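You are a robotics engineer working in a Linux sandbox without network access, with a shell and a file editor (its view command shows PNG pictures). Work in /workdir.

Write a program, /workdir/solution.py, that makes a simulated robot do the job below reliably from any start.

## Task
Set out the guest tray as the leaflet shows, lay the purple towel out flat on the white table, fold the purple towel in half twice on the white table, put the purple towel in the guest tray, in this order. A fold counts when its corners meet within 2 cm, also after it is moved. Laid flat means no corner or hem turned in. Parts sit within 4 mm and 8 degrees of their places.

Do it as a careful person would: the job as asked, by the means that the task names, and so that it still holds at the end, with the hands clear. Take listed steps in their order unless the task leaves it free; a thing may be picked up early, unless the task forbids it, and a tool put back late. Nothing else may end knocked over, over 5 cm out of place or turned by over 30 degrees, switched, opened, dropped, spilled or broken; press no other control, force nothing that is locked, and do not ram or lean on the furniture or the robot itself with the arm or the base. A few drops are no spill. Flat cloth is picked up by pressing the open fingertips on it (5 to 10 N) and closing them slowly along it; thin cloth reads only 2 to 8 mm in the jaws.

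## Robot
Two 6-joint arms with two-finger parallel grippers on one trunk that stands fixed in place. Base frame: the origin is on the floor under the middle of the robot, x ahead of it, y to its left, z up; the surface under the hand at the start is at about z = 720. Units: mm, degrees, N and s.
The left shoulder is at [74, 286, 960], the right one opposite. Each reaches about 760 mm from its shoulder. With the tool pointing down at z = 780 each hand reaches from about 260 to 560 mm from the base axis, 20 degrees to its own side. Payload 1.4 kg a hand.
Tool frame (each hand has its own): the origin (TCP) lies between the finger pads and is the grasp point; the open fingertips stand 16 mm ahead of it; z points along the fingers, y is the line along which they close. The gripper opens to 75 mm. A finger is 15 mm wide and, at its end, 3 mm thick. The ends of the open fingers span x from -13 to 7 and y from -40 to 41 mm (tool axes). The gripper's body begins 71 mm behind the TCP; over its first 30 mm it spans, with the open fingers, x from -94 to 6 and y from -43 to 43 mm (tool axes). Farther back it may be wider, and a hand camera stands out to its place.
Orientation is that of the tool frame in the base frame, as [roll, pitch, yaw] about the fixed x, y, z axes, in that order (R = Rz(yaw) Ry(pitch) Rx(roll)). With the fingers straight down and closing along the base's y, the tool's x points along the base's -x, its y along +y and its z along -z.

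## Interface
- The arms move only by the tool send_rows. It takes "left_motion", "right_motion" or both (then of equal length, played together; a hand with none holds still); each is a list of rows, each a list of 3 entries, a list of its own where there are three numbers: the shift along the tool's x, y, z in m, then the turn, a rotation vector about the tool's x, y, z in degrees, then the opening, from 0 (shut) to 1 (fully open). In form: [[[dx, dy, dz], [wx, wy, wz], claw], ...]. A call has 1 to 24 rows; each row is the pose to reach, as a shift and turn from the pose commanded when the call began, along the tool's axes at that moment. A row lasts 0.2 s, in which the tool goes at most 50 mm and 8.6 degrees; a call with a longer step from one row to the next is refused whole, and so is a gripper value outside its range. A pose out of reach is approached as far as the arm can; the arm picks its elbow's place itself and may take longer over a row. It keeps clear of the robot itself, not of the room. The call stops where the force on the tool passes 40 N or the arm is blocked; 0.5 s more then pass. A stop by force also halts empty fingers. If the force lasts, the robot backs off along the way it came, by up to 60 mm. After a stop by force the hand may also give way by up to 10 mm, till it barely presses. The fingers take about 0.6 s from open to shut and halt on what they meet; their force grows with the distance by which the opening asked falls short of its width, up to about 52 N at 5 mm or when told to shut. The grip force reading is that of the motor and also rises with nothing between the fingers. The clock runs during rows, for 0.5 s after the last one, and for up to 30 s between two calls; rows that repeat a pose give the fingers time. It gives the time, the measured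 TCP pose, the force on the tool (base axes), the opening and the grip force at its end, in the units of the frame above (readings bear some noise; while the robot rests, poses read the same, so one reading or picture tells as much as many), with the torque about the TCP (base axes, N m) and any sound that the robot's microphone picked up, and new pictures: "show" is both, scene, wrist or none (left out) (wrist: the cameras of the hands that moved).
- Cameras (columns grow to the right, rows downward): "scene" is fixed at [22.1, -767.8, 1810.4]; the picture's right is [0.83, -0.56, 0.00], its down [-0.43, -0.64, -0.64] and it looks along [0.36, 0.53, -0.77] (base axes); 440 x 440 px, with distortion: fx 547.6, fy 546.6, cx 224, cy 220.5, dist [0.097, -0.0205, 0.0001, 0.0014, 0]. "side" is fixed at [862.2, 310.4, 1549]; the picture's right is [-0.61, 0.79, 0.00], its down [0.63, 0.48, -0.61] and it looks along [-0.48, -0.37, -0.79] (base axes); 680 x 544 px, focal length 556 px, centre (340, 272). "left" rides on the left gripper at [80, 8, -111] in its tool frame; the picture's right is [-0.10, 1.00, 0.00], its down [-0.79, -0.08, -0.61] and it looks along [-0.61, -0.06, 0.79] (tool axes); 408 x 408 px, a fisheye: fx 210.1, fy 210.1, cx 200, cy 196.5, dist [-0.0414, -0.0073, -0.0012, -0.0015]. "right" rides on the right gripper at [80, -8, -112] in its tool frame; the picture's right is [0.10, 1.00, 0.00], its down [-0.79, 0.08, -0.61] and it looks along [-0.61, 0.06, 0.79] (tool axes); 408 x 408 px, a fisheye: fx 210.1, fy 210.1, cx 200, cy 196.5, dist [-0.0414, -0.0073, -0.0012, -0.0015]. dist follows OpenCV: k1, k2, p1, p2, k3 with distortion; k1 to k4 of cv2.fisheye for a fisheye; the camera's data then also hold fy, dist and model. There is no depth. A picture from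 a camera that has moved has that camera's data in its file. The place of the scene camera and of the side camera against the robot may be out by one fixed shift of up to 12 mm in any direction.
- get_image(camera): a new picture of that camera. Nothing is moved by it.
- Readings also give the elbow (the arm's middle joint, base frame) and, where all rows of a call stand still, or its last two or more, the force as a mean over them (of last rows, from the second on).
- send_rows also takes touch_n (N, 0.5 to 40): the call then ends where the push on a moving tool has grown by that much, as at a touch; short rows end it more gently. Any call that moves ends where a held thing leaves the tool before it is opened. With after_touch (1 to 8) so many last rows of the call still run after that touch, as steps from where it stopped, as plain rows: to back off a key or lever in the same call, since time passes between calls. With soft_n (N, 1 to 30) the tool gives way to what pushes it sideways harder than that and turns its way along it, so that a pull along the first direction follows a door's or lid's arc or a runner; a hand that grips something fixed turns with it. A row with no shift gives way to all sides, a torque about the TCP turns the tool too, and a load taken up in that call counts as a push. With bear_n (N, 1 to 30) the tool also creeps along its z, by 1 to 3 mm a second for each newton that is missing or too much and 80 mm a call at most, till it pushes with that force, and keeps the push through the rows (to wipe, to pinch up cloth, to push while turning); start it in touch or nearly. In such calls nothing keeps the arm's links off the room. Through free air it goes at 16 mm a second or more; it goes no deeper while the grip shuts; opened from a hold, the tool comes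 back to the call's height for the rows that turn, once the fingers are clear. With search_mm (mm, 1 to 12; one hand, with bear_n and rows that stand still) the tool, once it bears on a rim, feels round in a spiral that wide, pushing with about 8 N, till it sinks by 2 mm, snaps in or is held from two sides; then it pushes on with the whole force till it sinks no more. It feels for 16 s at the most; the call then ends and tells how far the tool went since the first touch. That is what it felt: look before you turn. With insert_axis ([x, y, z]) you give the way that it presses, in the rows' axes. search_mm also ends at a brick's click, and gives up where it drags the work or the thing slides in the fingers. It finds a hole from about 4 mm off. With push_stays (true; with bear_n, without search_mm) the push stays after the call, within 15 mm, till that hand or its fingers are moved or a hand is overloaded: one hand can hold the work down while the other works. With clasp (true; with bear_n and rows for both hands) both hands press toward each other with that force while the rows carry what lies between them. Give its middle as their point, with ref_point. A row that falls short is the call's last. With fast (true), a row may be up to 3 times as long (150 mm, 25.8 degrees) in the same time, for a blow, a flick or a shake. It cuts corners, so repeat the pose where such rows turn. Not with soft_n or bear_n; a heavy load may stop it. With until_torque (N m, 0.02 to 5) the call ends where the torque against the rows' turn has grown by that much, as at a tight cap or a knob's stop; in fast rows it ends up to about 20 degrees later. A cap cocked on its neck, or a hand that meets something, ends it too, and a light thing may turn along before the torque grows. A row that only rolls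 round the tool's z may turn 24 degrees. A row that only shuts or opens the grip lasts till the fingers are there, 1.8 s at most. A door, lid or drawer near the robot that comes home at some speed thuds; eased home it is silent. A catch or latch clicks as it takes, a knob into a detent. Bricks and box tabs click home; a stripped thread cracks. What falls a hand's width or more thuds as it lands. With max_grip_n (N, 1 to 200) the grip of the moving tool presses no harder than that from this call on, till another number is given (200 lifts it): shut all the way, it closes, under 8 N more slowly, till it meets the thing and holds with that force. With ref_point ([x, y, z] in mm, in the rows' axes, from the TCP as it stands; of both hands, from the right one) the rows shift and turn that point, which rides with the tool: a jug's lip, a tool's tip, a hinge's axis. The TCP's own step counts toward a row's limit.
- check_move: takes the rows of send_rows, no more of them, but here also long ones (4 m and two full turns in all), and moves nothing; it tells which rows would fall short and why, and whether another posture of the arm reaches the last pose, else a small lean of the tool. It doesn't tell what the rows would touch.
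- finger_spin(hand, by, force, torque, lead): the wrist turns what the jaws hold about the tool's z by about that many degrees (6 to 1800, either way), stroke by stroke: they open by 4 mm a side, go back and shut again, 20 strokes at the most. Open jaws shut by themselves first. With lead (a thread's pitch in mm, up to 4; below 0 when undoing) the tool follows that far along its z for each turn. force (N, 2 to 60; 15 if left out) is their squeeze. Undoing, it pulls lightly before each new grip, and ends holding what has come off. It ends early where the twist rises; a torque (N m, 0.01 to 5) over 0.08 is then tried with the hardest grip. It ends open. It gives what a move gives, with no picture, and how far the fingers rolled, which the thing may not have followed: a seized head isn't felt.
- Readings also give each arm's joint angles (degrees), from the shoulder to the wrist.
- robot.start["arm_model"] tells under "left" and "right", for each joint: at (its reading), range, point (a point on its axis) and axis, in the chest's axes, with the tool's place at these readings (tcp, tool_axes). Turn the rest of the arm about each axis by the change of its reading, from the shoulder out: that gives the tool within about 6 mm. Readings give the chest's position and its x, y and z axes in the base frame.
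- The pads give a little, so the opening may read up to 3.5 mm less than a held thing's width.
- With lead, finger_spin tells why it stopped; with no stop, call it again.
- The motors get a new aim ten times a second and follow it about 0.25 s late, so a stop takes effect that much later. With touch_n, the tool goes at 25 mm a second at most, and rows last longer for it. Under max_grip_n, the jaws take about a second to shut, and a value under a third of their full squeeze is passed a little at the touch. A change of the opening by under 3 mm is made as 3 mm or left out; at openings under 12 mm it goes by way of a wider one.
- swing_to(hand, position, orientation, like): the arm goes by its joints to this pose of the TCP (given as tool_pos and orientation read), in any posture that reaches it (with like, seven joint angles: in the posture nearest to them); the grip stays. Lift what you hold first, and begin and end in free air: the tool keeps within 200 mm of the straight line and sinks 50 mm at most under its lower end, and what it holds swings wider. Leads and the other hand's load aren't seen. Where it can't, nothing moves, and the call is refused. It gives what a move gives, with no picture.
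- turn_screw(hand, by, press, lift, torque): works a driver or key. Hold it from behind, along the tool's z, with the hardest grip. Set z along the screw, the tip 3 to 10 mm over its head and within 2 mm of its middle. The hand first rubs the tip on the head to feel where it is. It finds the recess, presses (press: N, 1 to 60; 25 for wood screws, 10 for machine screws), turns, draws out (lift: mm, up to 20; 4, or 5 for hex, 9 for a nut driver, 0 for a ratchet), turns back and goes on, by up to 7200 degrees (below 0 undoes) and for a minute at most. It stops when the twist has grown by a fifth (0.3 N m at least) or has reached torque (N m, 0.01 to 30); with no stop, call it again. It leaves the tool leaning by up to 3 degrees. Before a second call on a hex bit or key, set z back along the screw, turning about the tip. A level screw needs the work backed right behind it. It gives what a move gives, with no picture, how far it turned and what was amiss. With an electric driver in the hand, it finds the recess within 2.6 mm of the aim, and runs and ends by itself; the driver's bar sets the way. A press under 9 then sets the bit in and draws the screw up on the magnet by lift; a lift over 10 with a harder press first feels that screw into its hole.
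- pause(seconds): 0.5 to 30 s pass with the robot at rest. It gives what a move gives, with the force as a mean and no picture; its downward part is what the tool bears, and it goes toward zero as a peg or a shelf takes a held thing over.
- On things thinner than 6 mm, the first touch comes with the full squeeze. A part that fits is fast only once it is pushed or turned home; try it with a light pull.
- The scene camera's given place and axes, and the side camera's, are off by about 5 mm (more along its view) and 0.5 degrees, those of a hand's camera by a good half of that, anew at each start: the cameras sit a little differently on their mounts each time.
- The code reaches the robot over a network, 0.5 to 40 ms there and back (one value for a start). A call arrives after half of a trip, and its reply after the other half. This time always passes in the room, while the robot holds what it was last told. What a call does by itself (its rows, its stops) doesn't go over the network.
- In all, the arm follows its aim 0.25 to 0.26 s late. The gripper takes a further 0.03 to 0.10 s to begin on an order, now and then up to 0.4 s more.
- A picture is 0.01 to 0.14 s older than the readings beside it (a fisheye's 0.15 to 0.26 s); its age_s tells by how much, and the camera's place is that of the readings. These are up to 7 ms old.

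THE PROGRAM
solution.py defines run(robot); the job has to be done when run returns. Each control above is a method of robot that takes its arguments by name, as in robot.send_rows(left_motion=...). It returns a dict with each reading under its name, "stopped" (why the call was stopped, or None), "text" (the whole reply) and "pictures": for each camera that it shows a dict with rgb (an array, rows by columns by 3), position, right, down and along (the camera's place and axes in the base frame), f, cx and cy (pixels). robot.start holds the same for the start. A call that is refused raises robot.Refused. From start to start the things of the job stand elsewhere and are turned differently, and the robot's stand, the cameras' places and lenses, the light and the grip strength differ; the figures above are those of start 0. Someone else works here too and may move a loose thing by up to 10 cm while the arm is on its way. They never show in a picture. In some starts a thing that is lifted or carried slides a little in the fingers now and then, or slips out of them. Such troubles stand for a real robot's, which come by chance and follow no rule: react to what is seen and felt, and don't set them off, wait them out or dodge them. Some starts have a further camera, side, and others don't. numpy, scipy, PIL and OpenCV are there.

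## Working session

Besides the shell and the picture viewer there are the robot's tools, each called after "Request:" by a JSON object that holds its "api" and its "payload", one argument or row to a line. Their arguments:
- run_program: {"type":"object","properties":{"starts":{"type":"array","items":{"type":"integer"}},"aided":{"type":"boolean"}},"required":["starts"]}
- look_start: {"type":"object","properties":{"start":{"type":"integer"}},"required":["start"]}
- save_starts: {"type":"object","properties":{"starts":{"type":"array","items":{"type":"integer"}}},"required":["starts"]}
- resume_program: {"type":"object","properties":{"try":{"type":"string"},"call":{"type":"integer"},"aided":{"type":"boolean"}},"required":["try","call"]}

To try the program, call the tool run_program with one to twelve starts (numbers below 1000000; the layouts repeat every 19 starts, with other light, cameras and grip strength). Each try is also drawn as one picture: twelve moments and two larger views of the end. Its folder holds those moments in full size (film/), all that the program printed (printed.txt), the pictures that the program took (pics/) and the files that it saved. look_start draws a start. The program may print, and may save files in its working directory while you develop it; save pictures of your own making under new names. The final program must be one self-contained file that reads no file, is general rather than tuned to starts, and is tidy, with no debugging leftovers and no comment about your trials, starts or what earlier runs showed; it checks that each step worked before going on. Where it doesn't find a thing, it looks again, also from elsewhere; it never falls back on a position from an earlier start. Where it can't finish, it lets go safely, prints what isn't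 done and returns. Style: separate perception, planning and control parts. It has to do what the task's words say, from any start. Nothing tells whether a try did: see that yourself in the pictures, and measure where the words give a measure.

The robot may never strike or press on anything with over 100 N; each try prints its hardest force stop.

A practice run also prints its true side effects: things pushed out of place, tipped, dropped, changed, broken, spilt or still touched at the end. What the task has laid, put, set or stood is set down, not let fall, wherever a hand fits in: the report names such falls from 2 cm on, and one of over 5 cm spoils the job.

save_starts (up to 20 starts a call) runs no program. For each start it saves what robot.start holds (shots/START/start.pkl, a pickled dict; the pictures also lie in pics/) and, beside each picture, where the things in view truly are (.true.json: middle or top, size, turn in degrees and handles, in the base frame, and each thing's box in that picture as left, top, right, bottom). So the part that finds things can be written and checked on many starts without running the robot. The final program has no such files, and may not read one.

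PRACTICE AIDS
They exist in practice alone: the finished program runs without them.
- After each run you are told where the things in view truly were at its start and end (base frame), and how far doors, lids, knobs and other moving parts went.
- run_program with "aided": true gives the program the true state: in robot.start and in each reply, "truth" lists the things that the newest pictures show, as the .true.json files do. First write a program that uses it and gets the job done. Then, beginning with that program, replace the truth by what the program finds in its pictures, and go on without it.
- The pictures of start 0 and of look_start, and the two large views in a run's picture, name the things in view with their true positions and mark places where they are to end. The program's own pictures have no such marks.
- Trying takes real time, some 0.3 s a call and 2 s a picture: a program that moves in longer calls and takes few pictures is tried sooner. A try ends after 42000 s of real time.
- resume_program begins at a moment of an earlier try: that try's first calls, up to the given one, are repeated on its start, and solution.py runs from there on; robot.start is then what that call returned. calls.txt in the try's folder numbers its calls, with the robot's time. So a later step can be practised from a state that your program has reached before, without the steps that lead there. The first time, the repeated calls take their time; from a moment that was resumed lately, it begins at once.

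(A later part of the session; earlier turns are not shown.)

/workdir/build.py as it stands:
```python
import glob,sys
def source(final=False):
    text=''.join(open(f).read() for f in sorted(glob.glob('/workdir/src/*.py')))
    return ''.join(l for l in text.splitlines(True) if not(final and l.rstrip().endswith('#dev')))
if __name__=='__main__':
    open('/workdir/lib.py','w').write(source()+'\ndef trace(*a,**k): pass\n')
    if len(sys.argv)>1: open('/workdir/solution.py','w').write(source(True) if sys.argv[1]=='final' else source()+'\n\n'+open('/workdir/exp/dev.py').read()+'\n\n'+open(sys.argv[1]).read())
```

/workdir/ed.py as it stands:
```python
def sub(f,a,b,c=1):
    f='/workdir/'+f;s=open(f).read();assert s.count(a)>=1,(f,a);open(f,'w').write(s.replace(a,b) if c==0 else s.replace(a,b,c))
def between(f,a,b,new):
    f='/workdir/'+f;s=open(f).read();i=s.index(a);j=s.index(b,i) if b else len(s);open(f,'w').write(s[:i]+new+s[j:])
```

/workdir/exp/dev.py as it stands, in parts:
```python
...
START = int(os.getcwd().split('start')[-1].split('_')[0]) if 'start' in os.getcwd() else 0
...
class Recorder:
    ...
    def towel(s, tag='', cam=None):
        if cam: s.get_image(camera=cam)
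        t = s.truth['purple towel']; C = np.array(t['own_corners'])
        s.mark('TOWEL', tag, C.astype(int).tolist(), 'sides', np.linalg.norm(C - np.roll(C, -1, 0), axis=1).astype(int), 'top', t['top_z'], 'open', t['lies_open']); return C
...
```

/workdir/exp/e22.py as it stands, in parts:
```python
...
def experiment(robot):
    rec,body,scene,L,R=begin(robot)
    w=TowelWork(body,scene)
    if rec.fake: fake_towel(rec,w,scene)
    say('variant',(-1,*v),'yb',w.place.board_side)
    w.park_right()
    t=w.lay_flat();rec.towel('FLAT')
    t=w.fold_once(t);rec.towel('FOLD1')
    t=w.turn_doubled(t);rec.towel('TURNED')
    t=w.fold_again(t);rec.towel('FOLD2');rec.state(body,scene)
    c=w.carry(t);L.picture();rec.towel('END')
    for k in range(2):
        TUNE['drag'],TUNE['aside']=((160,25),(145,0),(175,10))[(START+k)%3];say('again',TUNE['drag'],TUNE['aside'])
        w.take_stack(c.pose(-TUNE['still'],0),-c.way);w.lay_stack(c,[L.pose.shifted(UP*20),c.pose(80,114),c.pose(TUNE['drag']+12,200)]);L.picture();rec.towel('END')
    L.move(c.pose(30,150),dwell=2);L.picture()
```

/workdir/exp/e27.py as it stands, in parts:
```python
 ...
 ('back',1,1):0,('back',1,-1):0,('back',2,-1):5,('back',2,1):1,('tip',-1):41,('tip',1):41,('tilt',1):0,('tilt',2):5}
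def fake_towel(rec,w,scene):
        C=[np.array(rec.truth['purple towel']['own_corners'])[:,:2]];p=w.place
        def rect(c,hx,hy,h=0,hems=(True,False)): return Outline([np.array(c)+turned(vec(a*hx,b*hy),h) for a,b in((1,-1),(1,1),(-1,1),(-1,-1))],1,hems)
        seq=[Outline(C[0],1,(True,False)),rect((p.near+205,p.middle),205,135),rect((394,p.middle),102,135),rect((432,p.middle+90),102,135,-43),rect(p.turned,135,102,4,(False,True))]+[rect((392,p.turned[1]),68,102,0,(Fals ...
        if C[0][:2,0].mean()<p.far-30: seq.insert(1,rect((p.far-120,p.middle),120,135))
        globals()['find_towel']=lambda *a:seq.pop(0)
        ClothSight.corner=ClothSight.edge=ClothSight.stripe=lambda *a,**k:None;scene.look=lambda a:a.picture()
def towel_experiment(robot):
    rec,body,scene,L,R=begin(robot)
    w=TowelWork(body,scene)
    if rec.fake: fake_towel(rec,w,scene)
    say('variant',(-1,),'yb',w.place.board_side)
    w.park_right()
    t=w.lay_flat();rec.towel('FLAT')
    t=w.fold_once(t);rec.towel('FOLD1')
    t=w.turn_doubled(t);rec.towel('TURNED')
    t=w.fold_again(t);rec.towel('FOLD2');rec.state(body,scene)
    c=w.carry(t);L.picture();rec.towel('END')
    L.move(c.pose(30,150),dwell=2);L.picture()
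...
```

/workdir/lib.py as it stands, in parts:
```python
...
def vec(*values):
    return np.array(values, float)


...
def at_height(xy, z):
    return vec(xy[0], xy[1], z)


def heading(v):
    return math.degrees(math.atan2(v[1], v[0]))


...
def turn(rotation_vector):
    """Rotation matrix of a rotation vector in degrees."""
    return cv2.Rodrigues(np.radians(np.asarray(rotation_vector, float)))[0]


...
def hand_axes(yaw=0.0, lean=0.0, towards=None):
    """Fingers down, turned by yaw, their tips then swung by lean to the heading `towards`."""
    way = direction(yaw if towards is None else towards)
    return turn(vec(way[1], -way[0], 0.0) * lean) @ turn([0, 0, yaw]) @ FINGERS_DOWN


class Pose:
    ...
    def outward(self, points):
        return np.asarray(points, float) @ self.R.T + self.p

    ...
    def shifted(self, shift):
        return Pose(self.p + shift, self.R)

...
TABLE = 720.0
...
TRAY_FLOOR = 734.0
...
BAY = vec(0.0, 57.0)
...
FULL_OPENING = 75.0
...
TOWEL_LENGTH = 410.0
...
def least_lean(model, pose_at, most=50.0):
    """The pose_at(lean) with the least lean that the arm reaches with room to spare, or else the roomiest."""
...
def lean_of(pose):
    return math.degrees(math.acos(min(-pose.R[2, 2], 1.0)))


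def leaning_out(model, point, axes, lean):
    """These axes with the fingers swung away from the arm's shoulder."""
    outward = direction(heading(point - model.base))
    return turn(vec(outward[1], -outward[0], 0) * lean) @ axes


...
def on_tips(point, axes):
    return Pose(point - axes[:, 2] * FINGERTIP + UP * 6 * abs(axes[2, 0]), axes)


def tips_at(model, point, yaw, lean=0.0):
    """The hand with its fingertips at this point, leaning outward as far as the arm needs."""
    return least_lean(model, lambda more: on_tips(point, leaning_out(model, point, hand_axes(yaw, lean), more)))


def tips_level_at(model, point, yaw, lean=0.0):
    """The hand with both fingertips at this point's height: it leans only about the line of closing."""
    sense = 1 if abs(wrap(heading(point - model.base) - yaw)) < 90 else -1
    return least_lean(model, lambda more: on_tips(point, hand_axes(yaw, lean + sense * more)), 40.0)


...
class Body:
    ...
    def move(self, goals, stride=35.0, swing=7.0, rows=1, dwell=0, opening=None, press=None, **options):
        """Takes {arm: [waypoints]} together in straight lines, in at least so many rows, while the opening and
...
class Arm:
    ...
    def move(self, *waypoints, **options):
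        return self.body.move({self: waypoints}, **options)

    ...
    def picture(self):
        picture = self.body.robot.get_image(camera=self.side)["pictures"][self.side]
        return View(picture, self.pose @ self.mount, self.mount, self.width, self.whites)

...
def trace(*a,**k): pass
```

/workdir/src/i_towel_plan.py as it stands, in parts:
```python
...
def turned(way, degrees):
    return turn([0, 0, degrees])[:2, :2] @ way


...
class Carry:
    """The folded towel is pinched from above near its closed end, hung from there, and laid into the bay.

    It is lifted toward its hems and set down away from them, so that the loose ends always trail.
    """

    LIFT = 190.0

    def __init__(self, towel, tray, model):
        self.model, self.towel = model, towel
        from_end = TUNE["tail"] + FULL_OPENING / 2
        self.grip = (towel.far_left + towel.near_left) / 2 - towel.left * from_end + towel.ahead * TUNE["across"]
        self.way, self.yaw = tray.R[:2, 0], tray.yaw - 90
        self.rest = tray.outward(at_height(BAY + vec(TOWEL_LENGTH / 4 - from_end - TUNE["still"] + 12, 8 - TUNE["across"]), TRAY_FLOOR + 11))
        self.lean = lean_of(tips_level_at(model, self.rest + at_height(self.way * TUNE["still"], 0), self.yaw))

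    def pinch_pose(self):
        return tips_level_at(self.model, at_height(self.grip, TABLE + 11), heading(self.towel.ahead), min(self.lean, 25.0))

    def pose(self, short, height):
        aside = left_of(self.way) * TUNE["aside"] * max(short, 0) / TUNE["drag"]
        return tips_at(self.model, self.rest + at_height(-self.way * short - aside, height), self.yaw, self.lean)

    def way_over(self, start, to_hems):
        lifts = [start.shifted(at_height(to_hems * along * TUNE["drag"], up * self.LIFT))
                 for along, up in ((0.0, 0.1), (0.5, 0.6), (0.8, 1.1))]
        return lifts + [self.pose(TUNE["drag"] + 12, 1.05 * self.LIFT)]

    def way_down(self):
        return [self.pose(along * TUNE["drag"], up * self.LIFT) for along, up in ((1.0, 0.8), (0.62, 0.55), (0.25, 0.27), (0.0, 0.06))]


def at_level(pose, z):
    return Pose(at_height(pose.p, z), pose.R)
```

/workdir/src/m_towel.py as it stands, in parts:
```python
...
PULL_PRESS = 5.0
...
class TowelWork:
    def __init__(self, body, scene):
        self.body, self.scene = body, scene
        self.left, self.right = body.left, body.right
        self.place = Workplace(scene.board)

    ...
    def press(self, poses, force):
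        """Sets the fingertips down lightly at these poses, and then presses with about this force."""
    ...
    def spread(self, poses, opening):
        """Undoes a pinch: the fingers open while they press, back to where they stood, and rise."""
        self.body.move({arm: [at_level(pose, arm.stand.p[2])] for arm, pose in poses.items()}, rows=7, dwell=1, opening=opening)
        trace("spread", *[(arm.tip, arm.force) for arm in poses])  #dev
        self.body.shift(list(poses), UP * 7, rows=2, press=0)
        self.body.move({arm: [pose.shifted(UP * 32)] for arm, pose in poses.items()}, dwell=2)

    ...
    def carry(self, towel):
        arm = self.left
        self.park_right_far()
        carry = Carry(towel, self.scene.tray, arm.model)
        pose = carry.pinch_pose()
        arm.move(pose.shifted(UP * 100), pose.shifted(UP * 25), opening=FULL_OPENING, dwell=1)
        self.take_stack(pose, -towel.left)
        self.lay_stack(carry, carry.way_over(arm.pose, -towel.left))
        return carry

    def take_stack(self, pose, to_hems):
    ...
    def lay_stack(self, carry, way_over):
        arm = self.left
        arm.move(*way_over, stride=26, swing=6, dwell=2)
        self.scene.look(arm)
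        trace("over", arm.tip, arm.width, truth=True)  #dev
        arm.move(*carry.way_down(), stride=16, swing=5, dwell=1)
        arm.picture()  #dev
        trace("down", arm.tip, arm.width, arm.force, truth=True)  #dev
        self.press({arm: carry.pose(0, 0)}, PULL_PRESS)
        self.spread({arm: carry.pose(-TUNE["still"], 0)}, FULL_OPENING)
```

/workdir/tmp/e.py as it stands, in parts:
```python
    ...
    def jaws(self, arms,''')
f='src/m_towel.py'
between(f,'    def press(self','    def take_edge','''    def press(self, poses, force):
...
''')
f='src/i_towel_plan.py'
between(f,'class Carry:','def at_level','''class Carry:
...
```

View /workdir/tmp/m.png

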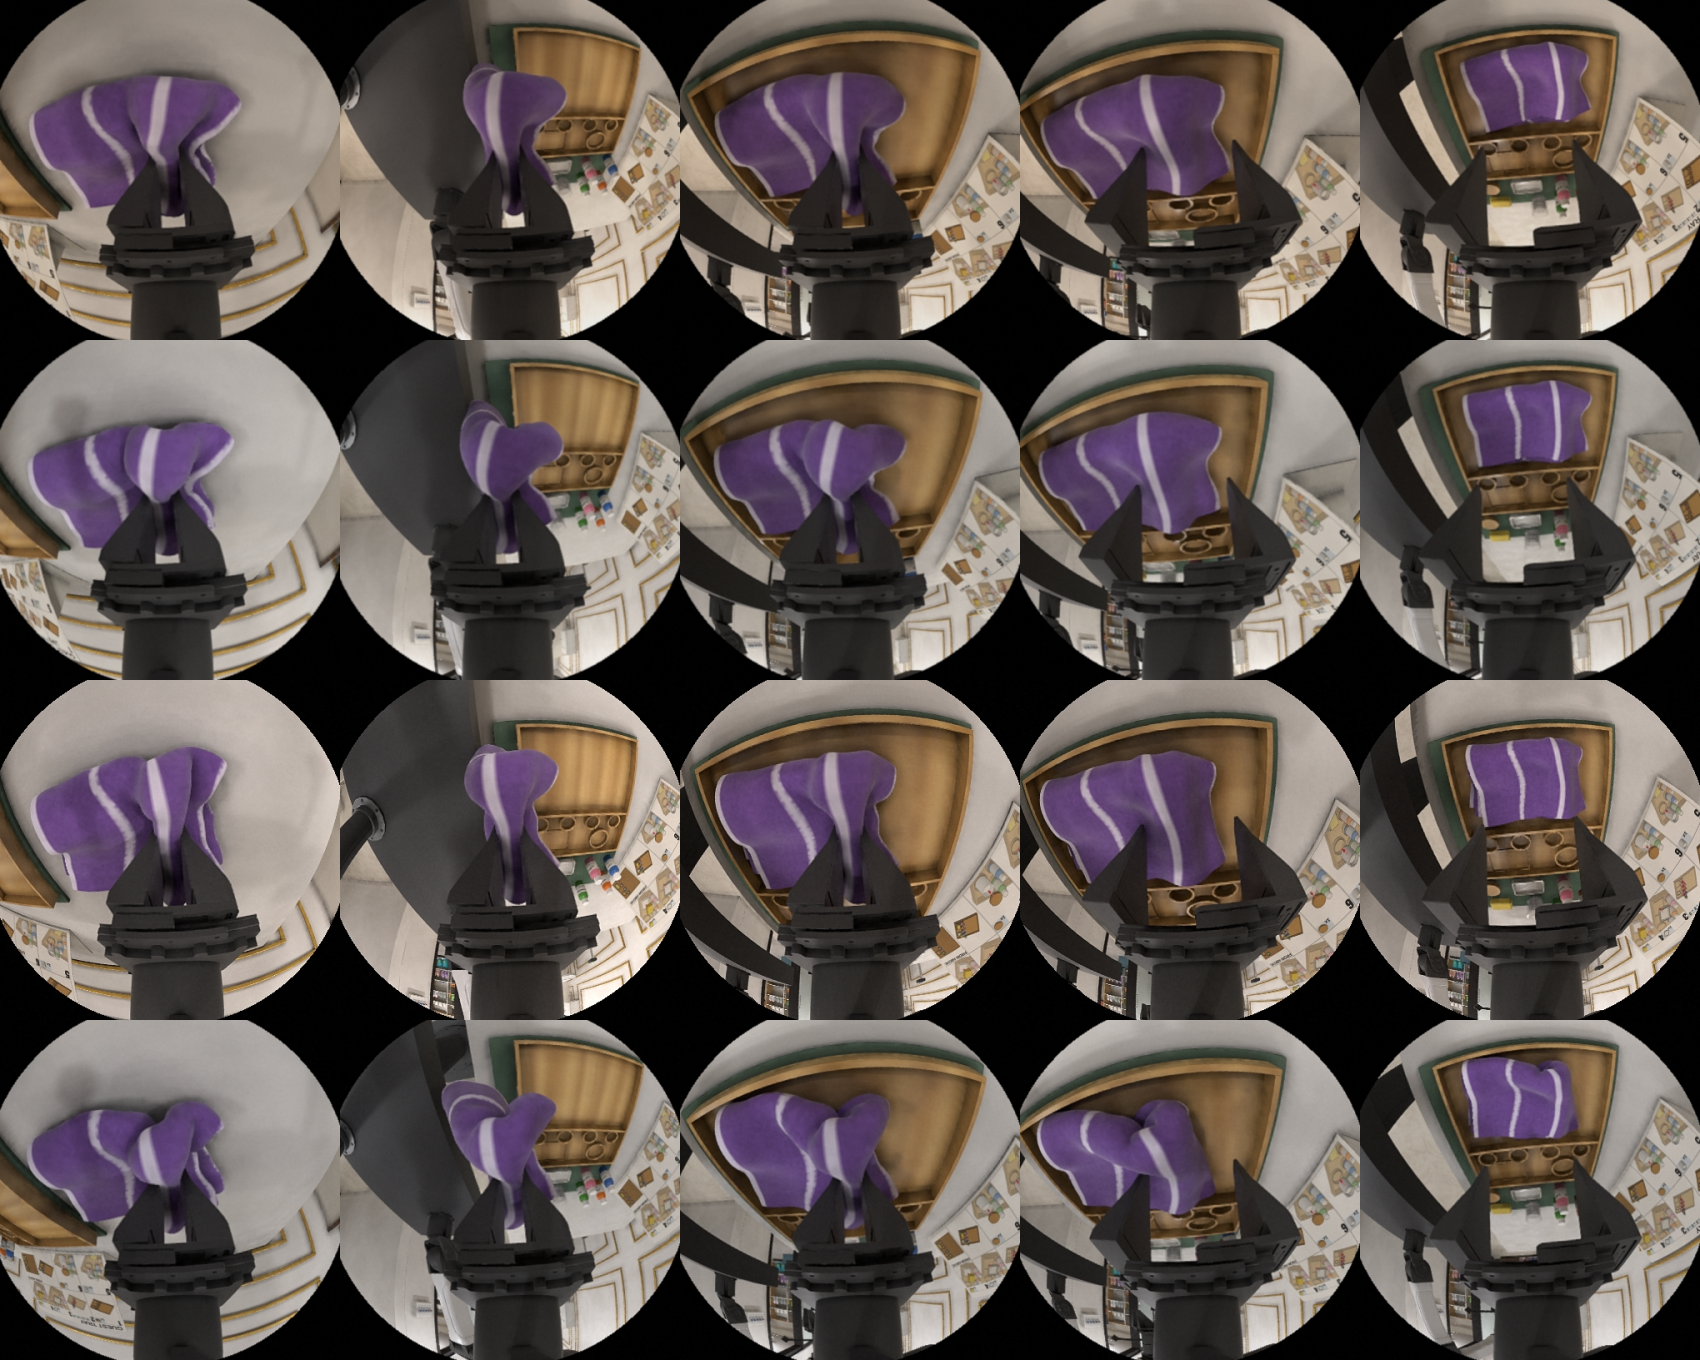

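```bash
cd /workdir && sed -n '/^def trial/,$p;/^TRIAL/p;/^CARR/p' exp/e20.py | cut -c1-260 | head -70; grep -n "BAY\|TRAY_HALF\|DIVIDER" src/b_shapes*.py | head
```

```text
CARRY={'A':(1,100,55,100,0,50),'B':(1,60,55,140,80,35),'C':(1,100,67,90,0,0),'D':(0,55,32,190,150,15),'E':(0,148,58,190,-175,0),'F':(1,100,108,130,0,-85)}
def trial(w,t,rec,k):
    L=w.left;across,u0,v0,lift,du,dv=CARRY[v[1]]
    U,V=t.left*v[0],t.ahead;corner=t.far_left if M else t.far_right
    grip=corner-U*u0-V*v0;close=V if across else U
    out=heading(grip-L.model.base[:2]);yaw=wrap(heading(close)+90-out,180)+out
    pose=tips_level_at(L.model,at_height(grip,TABLE+8),yaw,0)
    L.move(pose.shifted(UP*100),pose.shifted(UP*34),opening=75,dwell=1);L.settle(pose.shifted(UP*34),tolerance=2.0,tries=1)
    globals()['PINCH_PRESS']=(8.0,12.0,10.0)[k]
    for n in range(3):
        w.pinch({L:pose},vec(0,0))
        if L.width>13.5: break
        w.spread({L:pose},75);L.picture();rec.towel('MISS')
    else: return
    L.picture();rec.towel('HELD')
    low=L.pose;D=at_height(U*du+V*dv,0)
    def at(s,h): return in_reach(L.model,low.p-D*s+UP*h,yaw)
    L.move(low.shifted(UP*20),at(.5,.6*lift),at(1,lift),stride=24,dwell=2);L.picture();rec.towel('HUNG')
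    L.move(at(1,lift*.8),at(.62,lift*.55),at(.25,lift*.27),low.shifted(UP*8),stride=16,dwell=1);L.picture();rec.towel('DOWN')
    w.press({L:pose},4.0)
    w.spread({L:pose},75)
def experiment(robot):
    rec,body,scene,L,R=begin(robot)
    w=TowelWork(body,scene)
    if rec.fake:
        C=[np.array(rec.truth['purple towel']['own_corners'])[:,:2]];p=w.place
        def rect(c,hx,hy,h=0,hems=(True,False)): return Outline([np.array(c)+turned(vec(a*hx,b*hy),h) for a,b in((1,-1),(1,1),(-1,1),(-1,-1))],1,hems)
        seq=[Outline(C[0],1,(True,False)),rect((p.near+205,p.middle),205,135),rect((394,p.middle),102,135),rect((389 if M else 432,p.middle+90),102,135,43*v[0]),rect(p.turned+vec(50*M,0),135,102,4,(False,True))]+[rect((392,p.turned[1]),68,102,0,(False,True))]*
        if C[0][:2,0].mean()<p.far-30: seq.insert(1,rect((p.far-120,p.middle),120,135))
        globals()['find_towel']=lambda *a:seq.pop(0)
        ClothSight.corner=ClothSight.edge=ClothSight.stripe=lambda *a,**k:None;scene.look=lambda a:a.picture()
    say('variant',v,'yb',w.place.board_side)
    w.park_right()
    t=w.lay_flat();rec.towel('FLAT')
    t=w.fold_once(t);rec.towel('FOLD1')
    t=w.turn_doubled(t);rec.towel('TURNED');rec.state(body,scene)
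    t=w.fold_again(t);rec.towel('FOLD2');rec.state(body,scene)
    w.park_right_far()
    for k in range(3):
        trial(w,t,rec,k);t=w.survey(4,(410,));rec.towel('AGAIN')
src/b_shapes.py:13:TRAY_HALF = vec(134.0, 153.0)
src/b_shapes.py:15:DIVIDER_Y = -36.1
src/b_shapes.py:20:BAY = vec(0.0, 57.0)
```

```bash
cd /workdir && cat exp/e20.py | cut -c1-260 | tail -48; cat src/b_shapes.py
```

```text
#        sense carry
TABLEV={2:(1,'A'),3:(1,'B'),7:(1,'C'),9:(1,'D'),16:(1,'E'),0:(1,'F'),
 5:(1,'D'),15:(-1,'A'),1:(-1,'B'),12:(-1,'C'),17:(-1,'D'),18:(-1,'F')}
v=TABLEV.get(START%19,TABLEV[2]);M=v[0]>0
TUNE={("on",1):14,("on",2):12,("low",1):14,("low",2):14,"sweep":(22,15),('bite',1):30,('bite',2):44,('outside',1):18,('outside',2):18,'tail':20,'across':10,'drag':8,('stripe',1):7,('stripe',-1):0,'sense':v[0],
 ('right',1):(0,30,7 if M else 21),('left',1):(0,20,-11 if M else 2),('right',2):(30,18,0) if M else (25,26,-4),('left',2):(-15,24,0) if M else (-20,26,0),
 ('back',1,1):0,('back',1,-1):0,('back',2,-1):2 if M else 4,('back',2,1):2 if M else 0,('tip',-1):38,('tip',1):37,('tilt',1):0,('tilt',2):5}
# closing along v?, u0, v0 (pinch middle from the corner), lift, drag u, drag v
CARRY={'A':(1,100,55,100,0,50),'B':(1,60,55,140,80,35),'C':(1,100,67,90,0,0),'D':(0,55,32,190,150,15),'E':(0,148,58,190,-175,0),'F':(1,100,108,130,0,-85)}
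def trial(w,t,rec,k):
    L=w.left;across,u0,v0,lift,du,dv=CARRY[v[1]]
    U,V=t.left*v[0],t.ahead;corner=t.far_left if M else t.far_right
    grip=corner-U*u0-V*v0;close=V if across else U
    out=heading(grip-L.model.base[:2]);yaw=wrap(heading(close)+90-out,180)+out
    pose=tips_level_at(L.model,at_height(grip,TABLE+8),yaw,0)
    L.move(pose.shifted(UP*100),pose.shifted(UP*34),opening=75,dwell=1);L.settle(pose.shifted(UP*34),tolerance=2.0,tries=1)
    globals()['PINCH_PRESS']=(8.0,12.0,10.0)[k]
    for n in range(3):
        w.pinch({L:pose},vec(0,0))
        if L.width>13.5: break
        w.spread({L:pose},75);L.picture();rec.towel('MISS')
    else: return
    L.picture();rec.towel('HELD')
    low=L.pose;D=at_height(U*du+V*dv,0)
    def at(s,h): return in_reach(L.model,low.p-D*s+UP*h,yaw)
    L.move(low.shifted(UP*20),at(.5,.6*lift),at(1,lift),stride=24,dwell=2);L.picture();rec.towel('HUNG')
    L.move(at(1,lift*.8),at(.62,lift*.55),at(.25,lift*.27),low.shifted(UP*8),stride=16,dwell=1);L.picture();rec.towel('DOWN')
    w.press({L:pose},4.0)
    w.spread({L:pose},75)
def experiment(robot):
    rec,body,scene,L,R=begin(robot)
    w=TowelWork(body,scene)
    if rec.fake:
        C=[np.array(rec.truth['purple towel']['own_corners'])[:,:2]];p=w.place
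        def rect(c,hx,hy,h=0,hems=(True,False)): return Outline([np.array(c)+turned(vec(a*hx,b*hy),h) for a,b in((1,-1),(1,1),(-1,1),(-1,-1))],1,hems)
        seq=[Outline(C[0],1,(True,False)),rect((p.near+205,p.middle),205,135),rect((394,p.middle),102,135),rect((389 if M else 432,p.middle+90),102,135,43*v[0]),rect(p.turned+vec(50*M,0),135,102,4,(False,True))]+[rect((392,p.turned[1]),68,102,0,(False,True))]*
        if C[0][:2,0].mean()<p.far-30: seq.insert(1,rect((p.far-120,p.middle),120,135))
        globals()['find_towel']=lambda *a:seq.pop(0)
        ClothSight.corner=ClothSight.edge=ClothSight.stripe=lambda *a,**k:None;scene.look=lambda a:a.picture()
    say('variant',v,'yb',w.place.board_side)
    w.park_right()
    t=w.lay_flat();rec.towel('FLAT')
    t=w.fold_once(t);rec.towel('FOLD1')
    t=w.turn_doubled(t);rec.towel('TURNED');rec.state(body,scene)
    t=w.fold_again(t);rec.towel('FOLD2');rec.state(body,scene)
    w.park_right_far()
    for k in range(3):
        trial(w,t,rec,k);t=w.survey(4,(410,));rec.towel('AGAIN')


# =============================================================================
# Known shapes (mm). The world frame is the base frame, levelled on the tray.
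# =============================================================================

TABLE = 720.0
BOARD = 728.0
TRAY_FLOOR = 734.0
TRAY_TOP = 754.0

# In the tray's frame: its middle is the origin, and the towel bay is on the +y side.
TRAY_HALF = vec(134.0, 153.0)
TRAY_WALL = 6.0
DIVIDER_Y = -36.1
BOTTLE_RINGS = [vec(x, -61.5) for x in (96.0, 32.0, -32.0, -96.0)]
JAR_RING = vec(63.8, -114.1)
DISH_FRAME = vec(-63.8, -114.2)
DISH_FRAME_HALF = vec(42.0, 30.0)
BAY = vec(0.0, 57.0)
BOARD_MIDDLE = vec(-10.3, -77.3)
BOARD_HALF = vec(165.0, 240.0)

# In the tool frame, with y counted from a finger's pad.
FULL_OPENING = 75.0
FINGERTIP = 16.0
FINGER_Z = vec(14.0, 6.0, -4.0, -16.0, -28.0, -40.0, -60.0)
FINGER_BACK_X = vec(-7.1, -14.5, -21.6, -29.1, -36.2, -45.0, -80.0)
FINGER_OUTER_Y = vec(-0.3, 2.3, 4.0, 6.1, 11.1, 16.1, 24.5)
FINGER_FRONT_X = 9.5
FINGER_END = vec(5.85, 1.5, FINGERTIP)

TOWEL_LENGTH = 410.0
TOWEL_WIDTH = 270.0
STRIPE_PITCH = TOWEL_LENGTH / 6
STRIPE_WIDTH = 8.0
LAYER = 4.5
```

```bash
cd /workdir && python - <<'E'
from ed import *
f='src/i_towel_plan.py'
between(f,'    LIFT = 190.0','def at_level','''    def __init__(self, towel, tray, model):
        self.model, self.lift = model, TUNE["lift"]
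        from_end, across, skew = TUNE["tail"] + FULL_OPENING / 2, TUNE["across"], TUNE["skew"]
        self.grip = (towel.far_left + towel.near_left) / 2 - towel.left * from_end + towel.ahead * across
        self.to_hems = turned(-towel.left, skew)
        self.hang = turned(-towel.left, TUNE["hang"])
        self.closing, self.way = turned(tray.R[:2, 0], skew), turned(tray.R[:2, 0], TUNE["hang"])
        self.yaw = heading(self.closing) - 90
        self.open_at = tray.outward(at_height(BAY + vec(TOWEL_LENGTH / 4 - from_end + 20, 8 - across), TRAY_FLOOR + 11))
        self.rest = self.open_at - at_height(self.closing * TUNE["still"], 0)
        self.lean = lean_of(tips_level_at(model, self.open_at, self.yaw))

    def pinch_pose(self):
        return tips_level_at(self.model, at_height(self.grip, TABLE + 11), heading(self.to_hems) + 90, min(self.lean, 25.0))

    def spread_pose(self):
        return tips_at(self.model, self.open_at, self.yaw, self.lean)

    def pose(self, short, height, bow=0.0):
        point = self.rest + at_height(-self.way * short, height)
        bow = min(bow, TUNE["bow"], math.degrees(math.asin(np.clip((point[0] - TUNE["wrist"]) / 200, 0, 1))))
        axes = turn(vec(self.closing[1], -self.closing[0], 0) * bow) @ hand_axes(self.yaw, self.lean)
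        return least_lean(self.model, lambda more: on_tips(point, leaning_out(self.model, point, axes, more)))

    def way_over(self, start):
        lifts = [start.shifted(at_height(self.hang * along * TUNE["drag"], up * self.lift))
                 for along, up in ((0.0, 0.1), (0.5, 0.6), (0.8, 1.1))]
        return lifts + [self.pose(TUNE["drag"] + 12, 1.05 * self.lift, 90)]

    def way_down(self):
        return [self.pose(along * TUNE["drag"], up * self.lift, bow)
                for along, up, bow in ((1.0, 0.8, 90), (0.62, 0.55, 90), (0.25, 0.27, 60), (0.0, 0.09, 35), (0.0, 0.06, 0))]


''')
f='src/m_towel.py'
sub(f,'''        self.take_stack(pose, -towel.left)
        self.lay_stack(carry, carry.way_over(arm.pose, -towel.left))''','''        self.take_stack(pose, carry.to_hems)
        self.lay_stack(carry, carry.way_over(arm.pose))''')
between(f,'        arm.move(*carry.way_down()',None,'''        for pose in carry.way_down()[:3]:  #dev
            arm.move(pose, stride=16, swing=5)  #dev
            arm.picture(), trace("mid", arm.tip, arm.width, arm.pose.R[:, 2] * 100, truth=True)  #dev
        arm.move(*carry.way_down()[3:], stride=16, swing=5, dwell=1)
        arm.picture()  #dev
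        trace("down", arm.tip, arm.width, arm.force, truth=True)  #dev
        self.press({arm: carry.pose(0, 0)}, PULL_PRESS)
        self.spread({arm: carry.spread_pose()}, FULL_OPENING)
''')
b=open('exp/e27.py').read()
ft=b[b.index('def fake_towel'):b.index('def towel_experiment')]
ex=b[b.index('def towel_experiment'):b.index('def experiment')].replace('towel_experiment','experiment').replace("(-1,),'yb'","(-1,*v),'yb'")
tune='''#    tail across skew hang bow drag lift
VAR=[(30,0,0,0,60,163,190),(30,22,0,-12,0,163,190),(18,-22,28,28,0,190,215),(28,0,28,14,0,170,200)]
v=VAR[{0:0,2:1,3:2,4:3,5:0,6:1,7:2,8:3,9:1,10:2,13:0,16:3}.get(START%19,0)]
TUNE={"sweep":(22,15),('bite',1):30,('bite',2):44,('outside',1):18,('outside',2):18,'still':34,'wrist':170,**dict(zip(('tail','across','skew','hang','bow','drag','lift'),v)),('stripe',1):7,('stripe',-1):3,'per height':1.5,
 ('right',1):(12,30,28,55,.4,16.5),('left',1):(0,20,3,43,.85,16),('right',2):(25,26,-5,0,0,12),('left',2):(-20,26,-2,0,0,12),
 ('back',1,1):0,('back',1,-1):0,('back',2,-1):5,('back',2,1):1,('tip',-1):35,('tip',1):36,('tilt',1):0,('tilt',2):5}
'''
open('exp/e28.py','w').write(tune+ft+ex)
E
python build.py exp/e28.py; cat dry.py | head -50; timeout 550 python dry.py 38 43 40 41 42 > tmp/d1.txt 2>&1; grep -a "=====\|LIMIT\|CRASH\| mid \| over \| down " tmp/d1.txt | sed 's/TRUE.*//' | cut -c1-160
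```

```text
"""kinematic dry run: python dry.py start [start...]"""
import sys,os,json,glob,pickle,runpy
from lib import *
class Refused(Exception): pass
class Fake:
    Refused=Refused;fake=True
    def __init__(s,k):
        s.start=pickle.load(open(f'/workdir/shots/{k%19}/start.pkl','rb'));T={}
        for f in glob.glob(f'/workdir/shots/{k%19}/pics/*.true.json'):
            for t in json.load(open(f))['things']: T[t['name']]=t
        s.start['truth']=list(T.values());s.start['stopped']=None;s.r={k:v for k,v in s.start.items() if k!='truth'};s.m={h:ArmModel(s.start,h) for h in('left','right')}
    def send_rows(s,**kw):
        r=dict(s.r);n=0
        for h in s.m:
            rows=kw.get(h+'_motion')
            if not rows: continue
            n=len(rows);assert n<=24
            p0=read_pose(r,h);last=Pose();q=s.m[h].joints_of(r,h)
            for d,w,g in rows:
                P=Pose(np.array(d)*1000,turn(w));st=last.step_to(P);assert norm(st[:3])<50 and norm(st[3:])<8.6,st;last=P
                qq=q;q=s.m[h].solve(p0@P,q,s.m[h].chain);assert q is not None,(h,qq,(p0@P).p,d);lim=s.m[h].limits
                if (q<lim[:,0]+2).any() or (q>lim[:,1]-2).any(): s.limit(h,q,(p0@P).p)
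            P=p0@P;r[h+'_tool_pos']=P.p;r[h+'_orientation']=Rotation.from_matrix(P.R).as_euler('xyz',degrees=True);r[h+'_joint angles']=np.insert(q,2,0);r[h+'_gripper_width']=max(g*75,15.)
        r['clock']+=n*.2+.5;s.r=r;return r
    def limit(s,h,q,p):
        if s.r['clock']!=getattr(s,'lc',-1) and getattr(s,'nl',0)<3: print('   LIMIT',round(s.r['clock']),h,q.round(),p.round());s.nl=getattr(s,'nl',0)+1
        s.lc=s.r['clock']
    def check_move(s,**kw): return {'text':''}
    def pause(s,seconds): return s.r
    def get_image(s,camera): return {'pictures':{camera:s.start['pictures'][camera]}}
for k in map(int,sys.argv[1:]):
    d=f'/workdir/tmp/dry_start{k}';os.makedirs(d,exist_ok=True);os.chdir(d);print('=====',k)
    runpy.run_path('/workdir/solution.py')['run'](Fake(k))
===== 38
   LIMIT 75 right [ 46.  62.  42.  40.  81. -43.] [493. 148. 872.]
   LIMIT 143 right [ 45.  59.  42.  52.  71. -46.] [455. 126. 875.]
#120 t=173 w=3 over [252,-50,949] 15.0 
#122 t=175 w=3 mid [262,-42,889] 15.0 [44,-24,-87] 
#124 t=176 w=3 mid [326,-46,850] 15.0 [75,-26,-61] 
#126 t=178 w=3 mid [387,-51,800] 15.0 [84,-26,-48] 
#128 t=182 w=4 down [424,-47,758] 15.0 [0,0,0] 
===== 43
   LIMIT 6 left [47. 54. 43. 76. 92. 84.] [380. -98. 901.]
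   LIMIT 88 right [ 44.  70.  43.  52.  81. -46.] [462.  75. 767.]
   LIMIT 89 right [ 41.  68.  42.  49.  81. -48.] [494.  75. 792.]
#133 t=189 w=4 over [201,-147,947] 15.0 
#135 t=190 w=4 mid [215,-144,896] 15.0 [20,-42,-89] 
#137 t=192 w=4 mid [276,-146,852] 15.0 [48,-42,-77] 
#139 t=194 w=4 mid [335,-147,798] 15.0 [75,-42,-51] 
#141 t=197 w=5 down [376,-150,762] 15.0 [0,0,0] 
===== 40
   LIMIT 74 right [ 45.  70.  43.  48.  82. -44.] [462. 100. 767.]
   LIMIT 75 right [ 43.  68.  43.  44.  81. -46.] [493. 100. 792.]
   LIMIT 143 right [ 41.  57.  42.  62.  70. -50.] [453.  75. 885.]
#120 t=173 w=3 over [205,-83,946] 15.0 
#122 t=174 w=3 mid [218,-82,896] 15.0 [0,-32,-95] 
#124 t=176 w=3 mid [279,-101,855] 15.0 [1,-33,-94] 
#126 t=177 w=3 mid [336,-110,798] 15.0 [0,-32,-95] 
#128 t=179 w=3 down [374,-116,755] 15.0 [1,0,0] 
===== 41
   LIMIT 12 right [-53.  -2.  98.  80.  90. -53.] [ 182. -519. 1014.]
   LIMIT 76 right [ 41.  69.  42.  52.  81. -49.] [488.  57. 781.]
   LIMIT 169 left [ 41.  50.  43.  78. 113.  68.] [448.  -3. 936.]
#122 t=177 w=4 over [214,-286,969] 15.0 
#124 t=178 w=4 mid [227,-278,918] 15.0 [27,-56,-79] 
#126 t=180 w=4 mid [289,-248,869] 15.0 [25,-47,-85] 
#128 t=182 w=4 mid [351,-214,806] 15.0 [22,-42,-88] 
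#130 t=183 w=4 down [390,-188,757] 15.0 [0,1,-1] 
===== 42
   LIMIT 89 right [ 45.  70.  43.  48.  82. -44.] [462. 100. 767.]
   LIMIT 91 right [ 43.  68.  43.  44.  81. -46.] [493. 100. 792.]
   LIMIT 159 right [ 41.  57.  42.  62.  70. -50.] [454.  75. 885.]
#132 t=189 w=4 over [205,-157,957] 15.0 
#134 t=190 w=4 mid [219,-152,903] 15.0 [11,-20,-97] 
#136 t=191 w=4 mid [280,-138,856] 15.0 [11,-21,-97] 
#138 t=193 w=4 mid [343,-126,803] 15.0 [12,-22,-97] 
#140 t=195 w=4 down [380,-110,755] 15.0 [1,0,1] 
```

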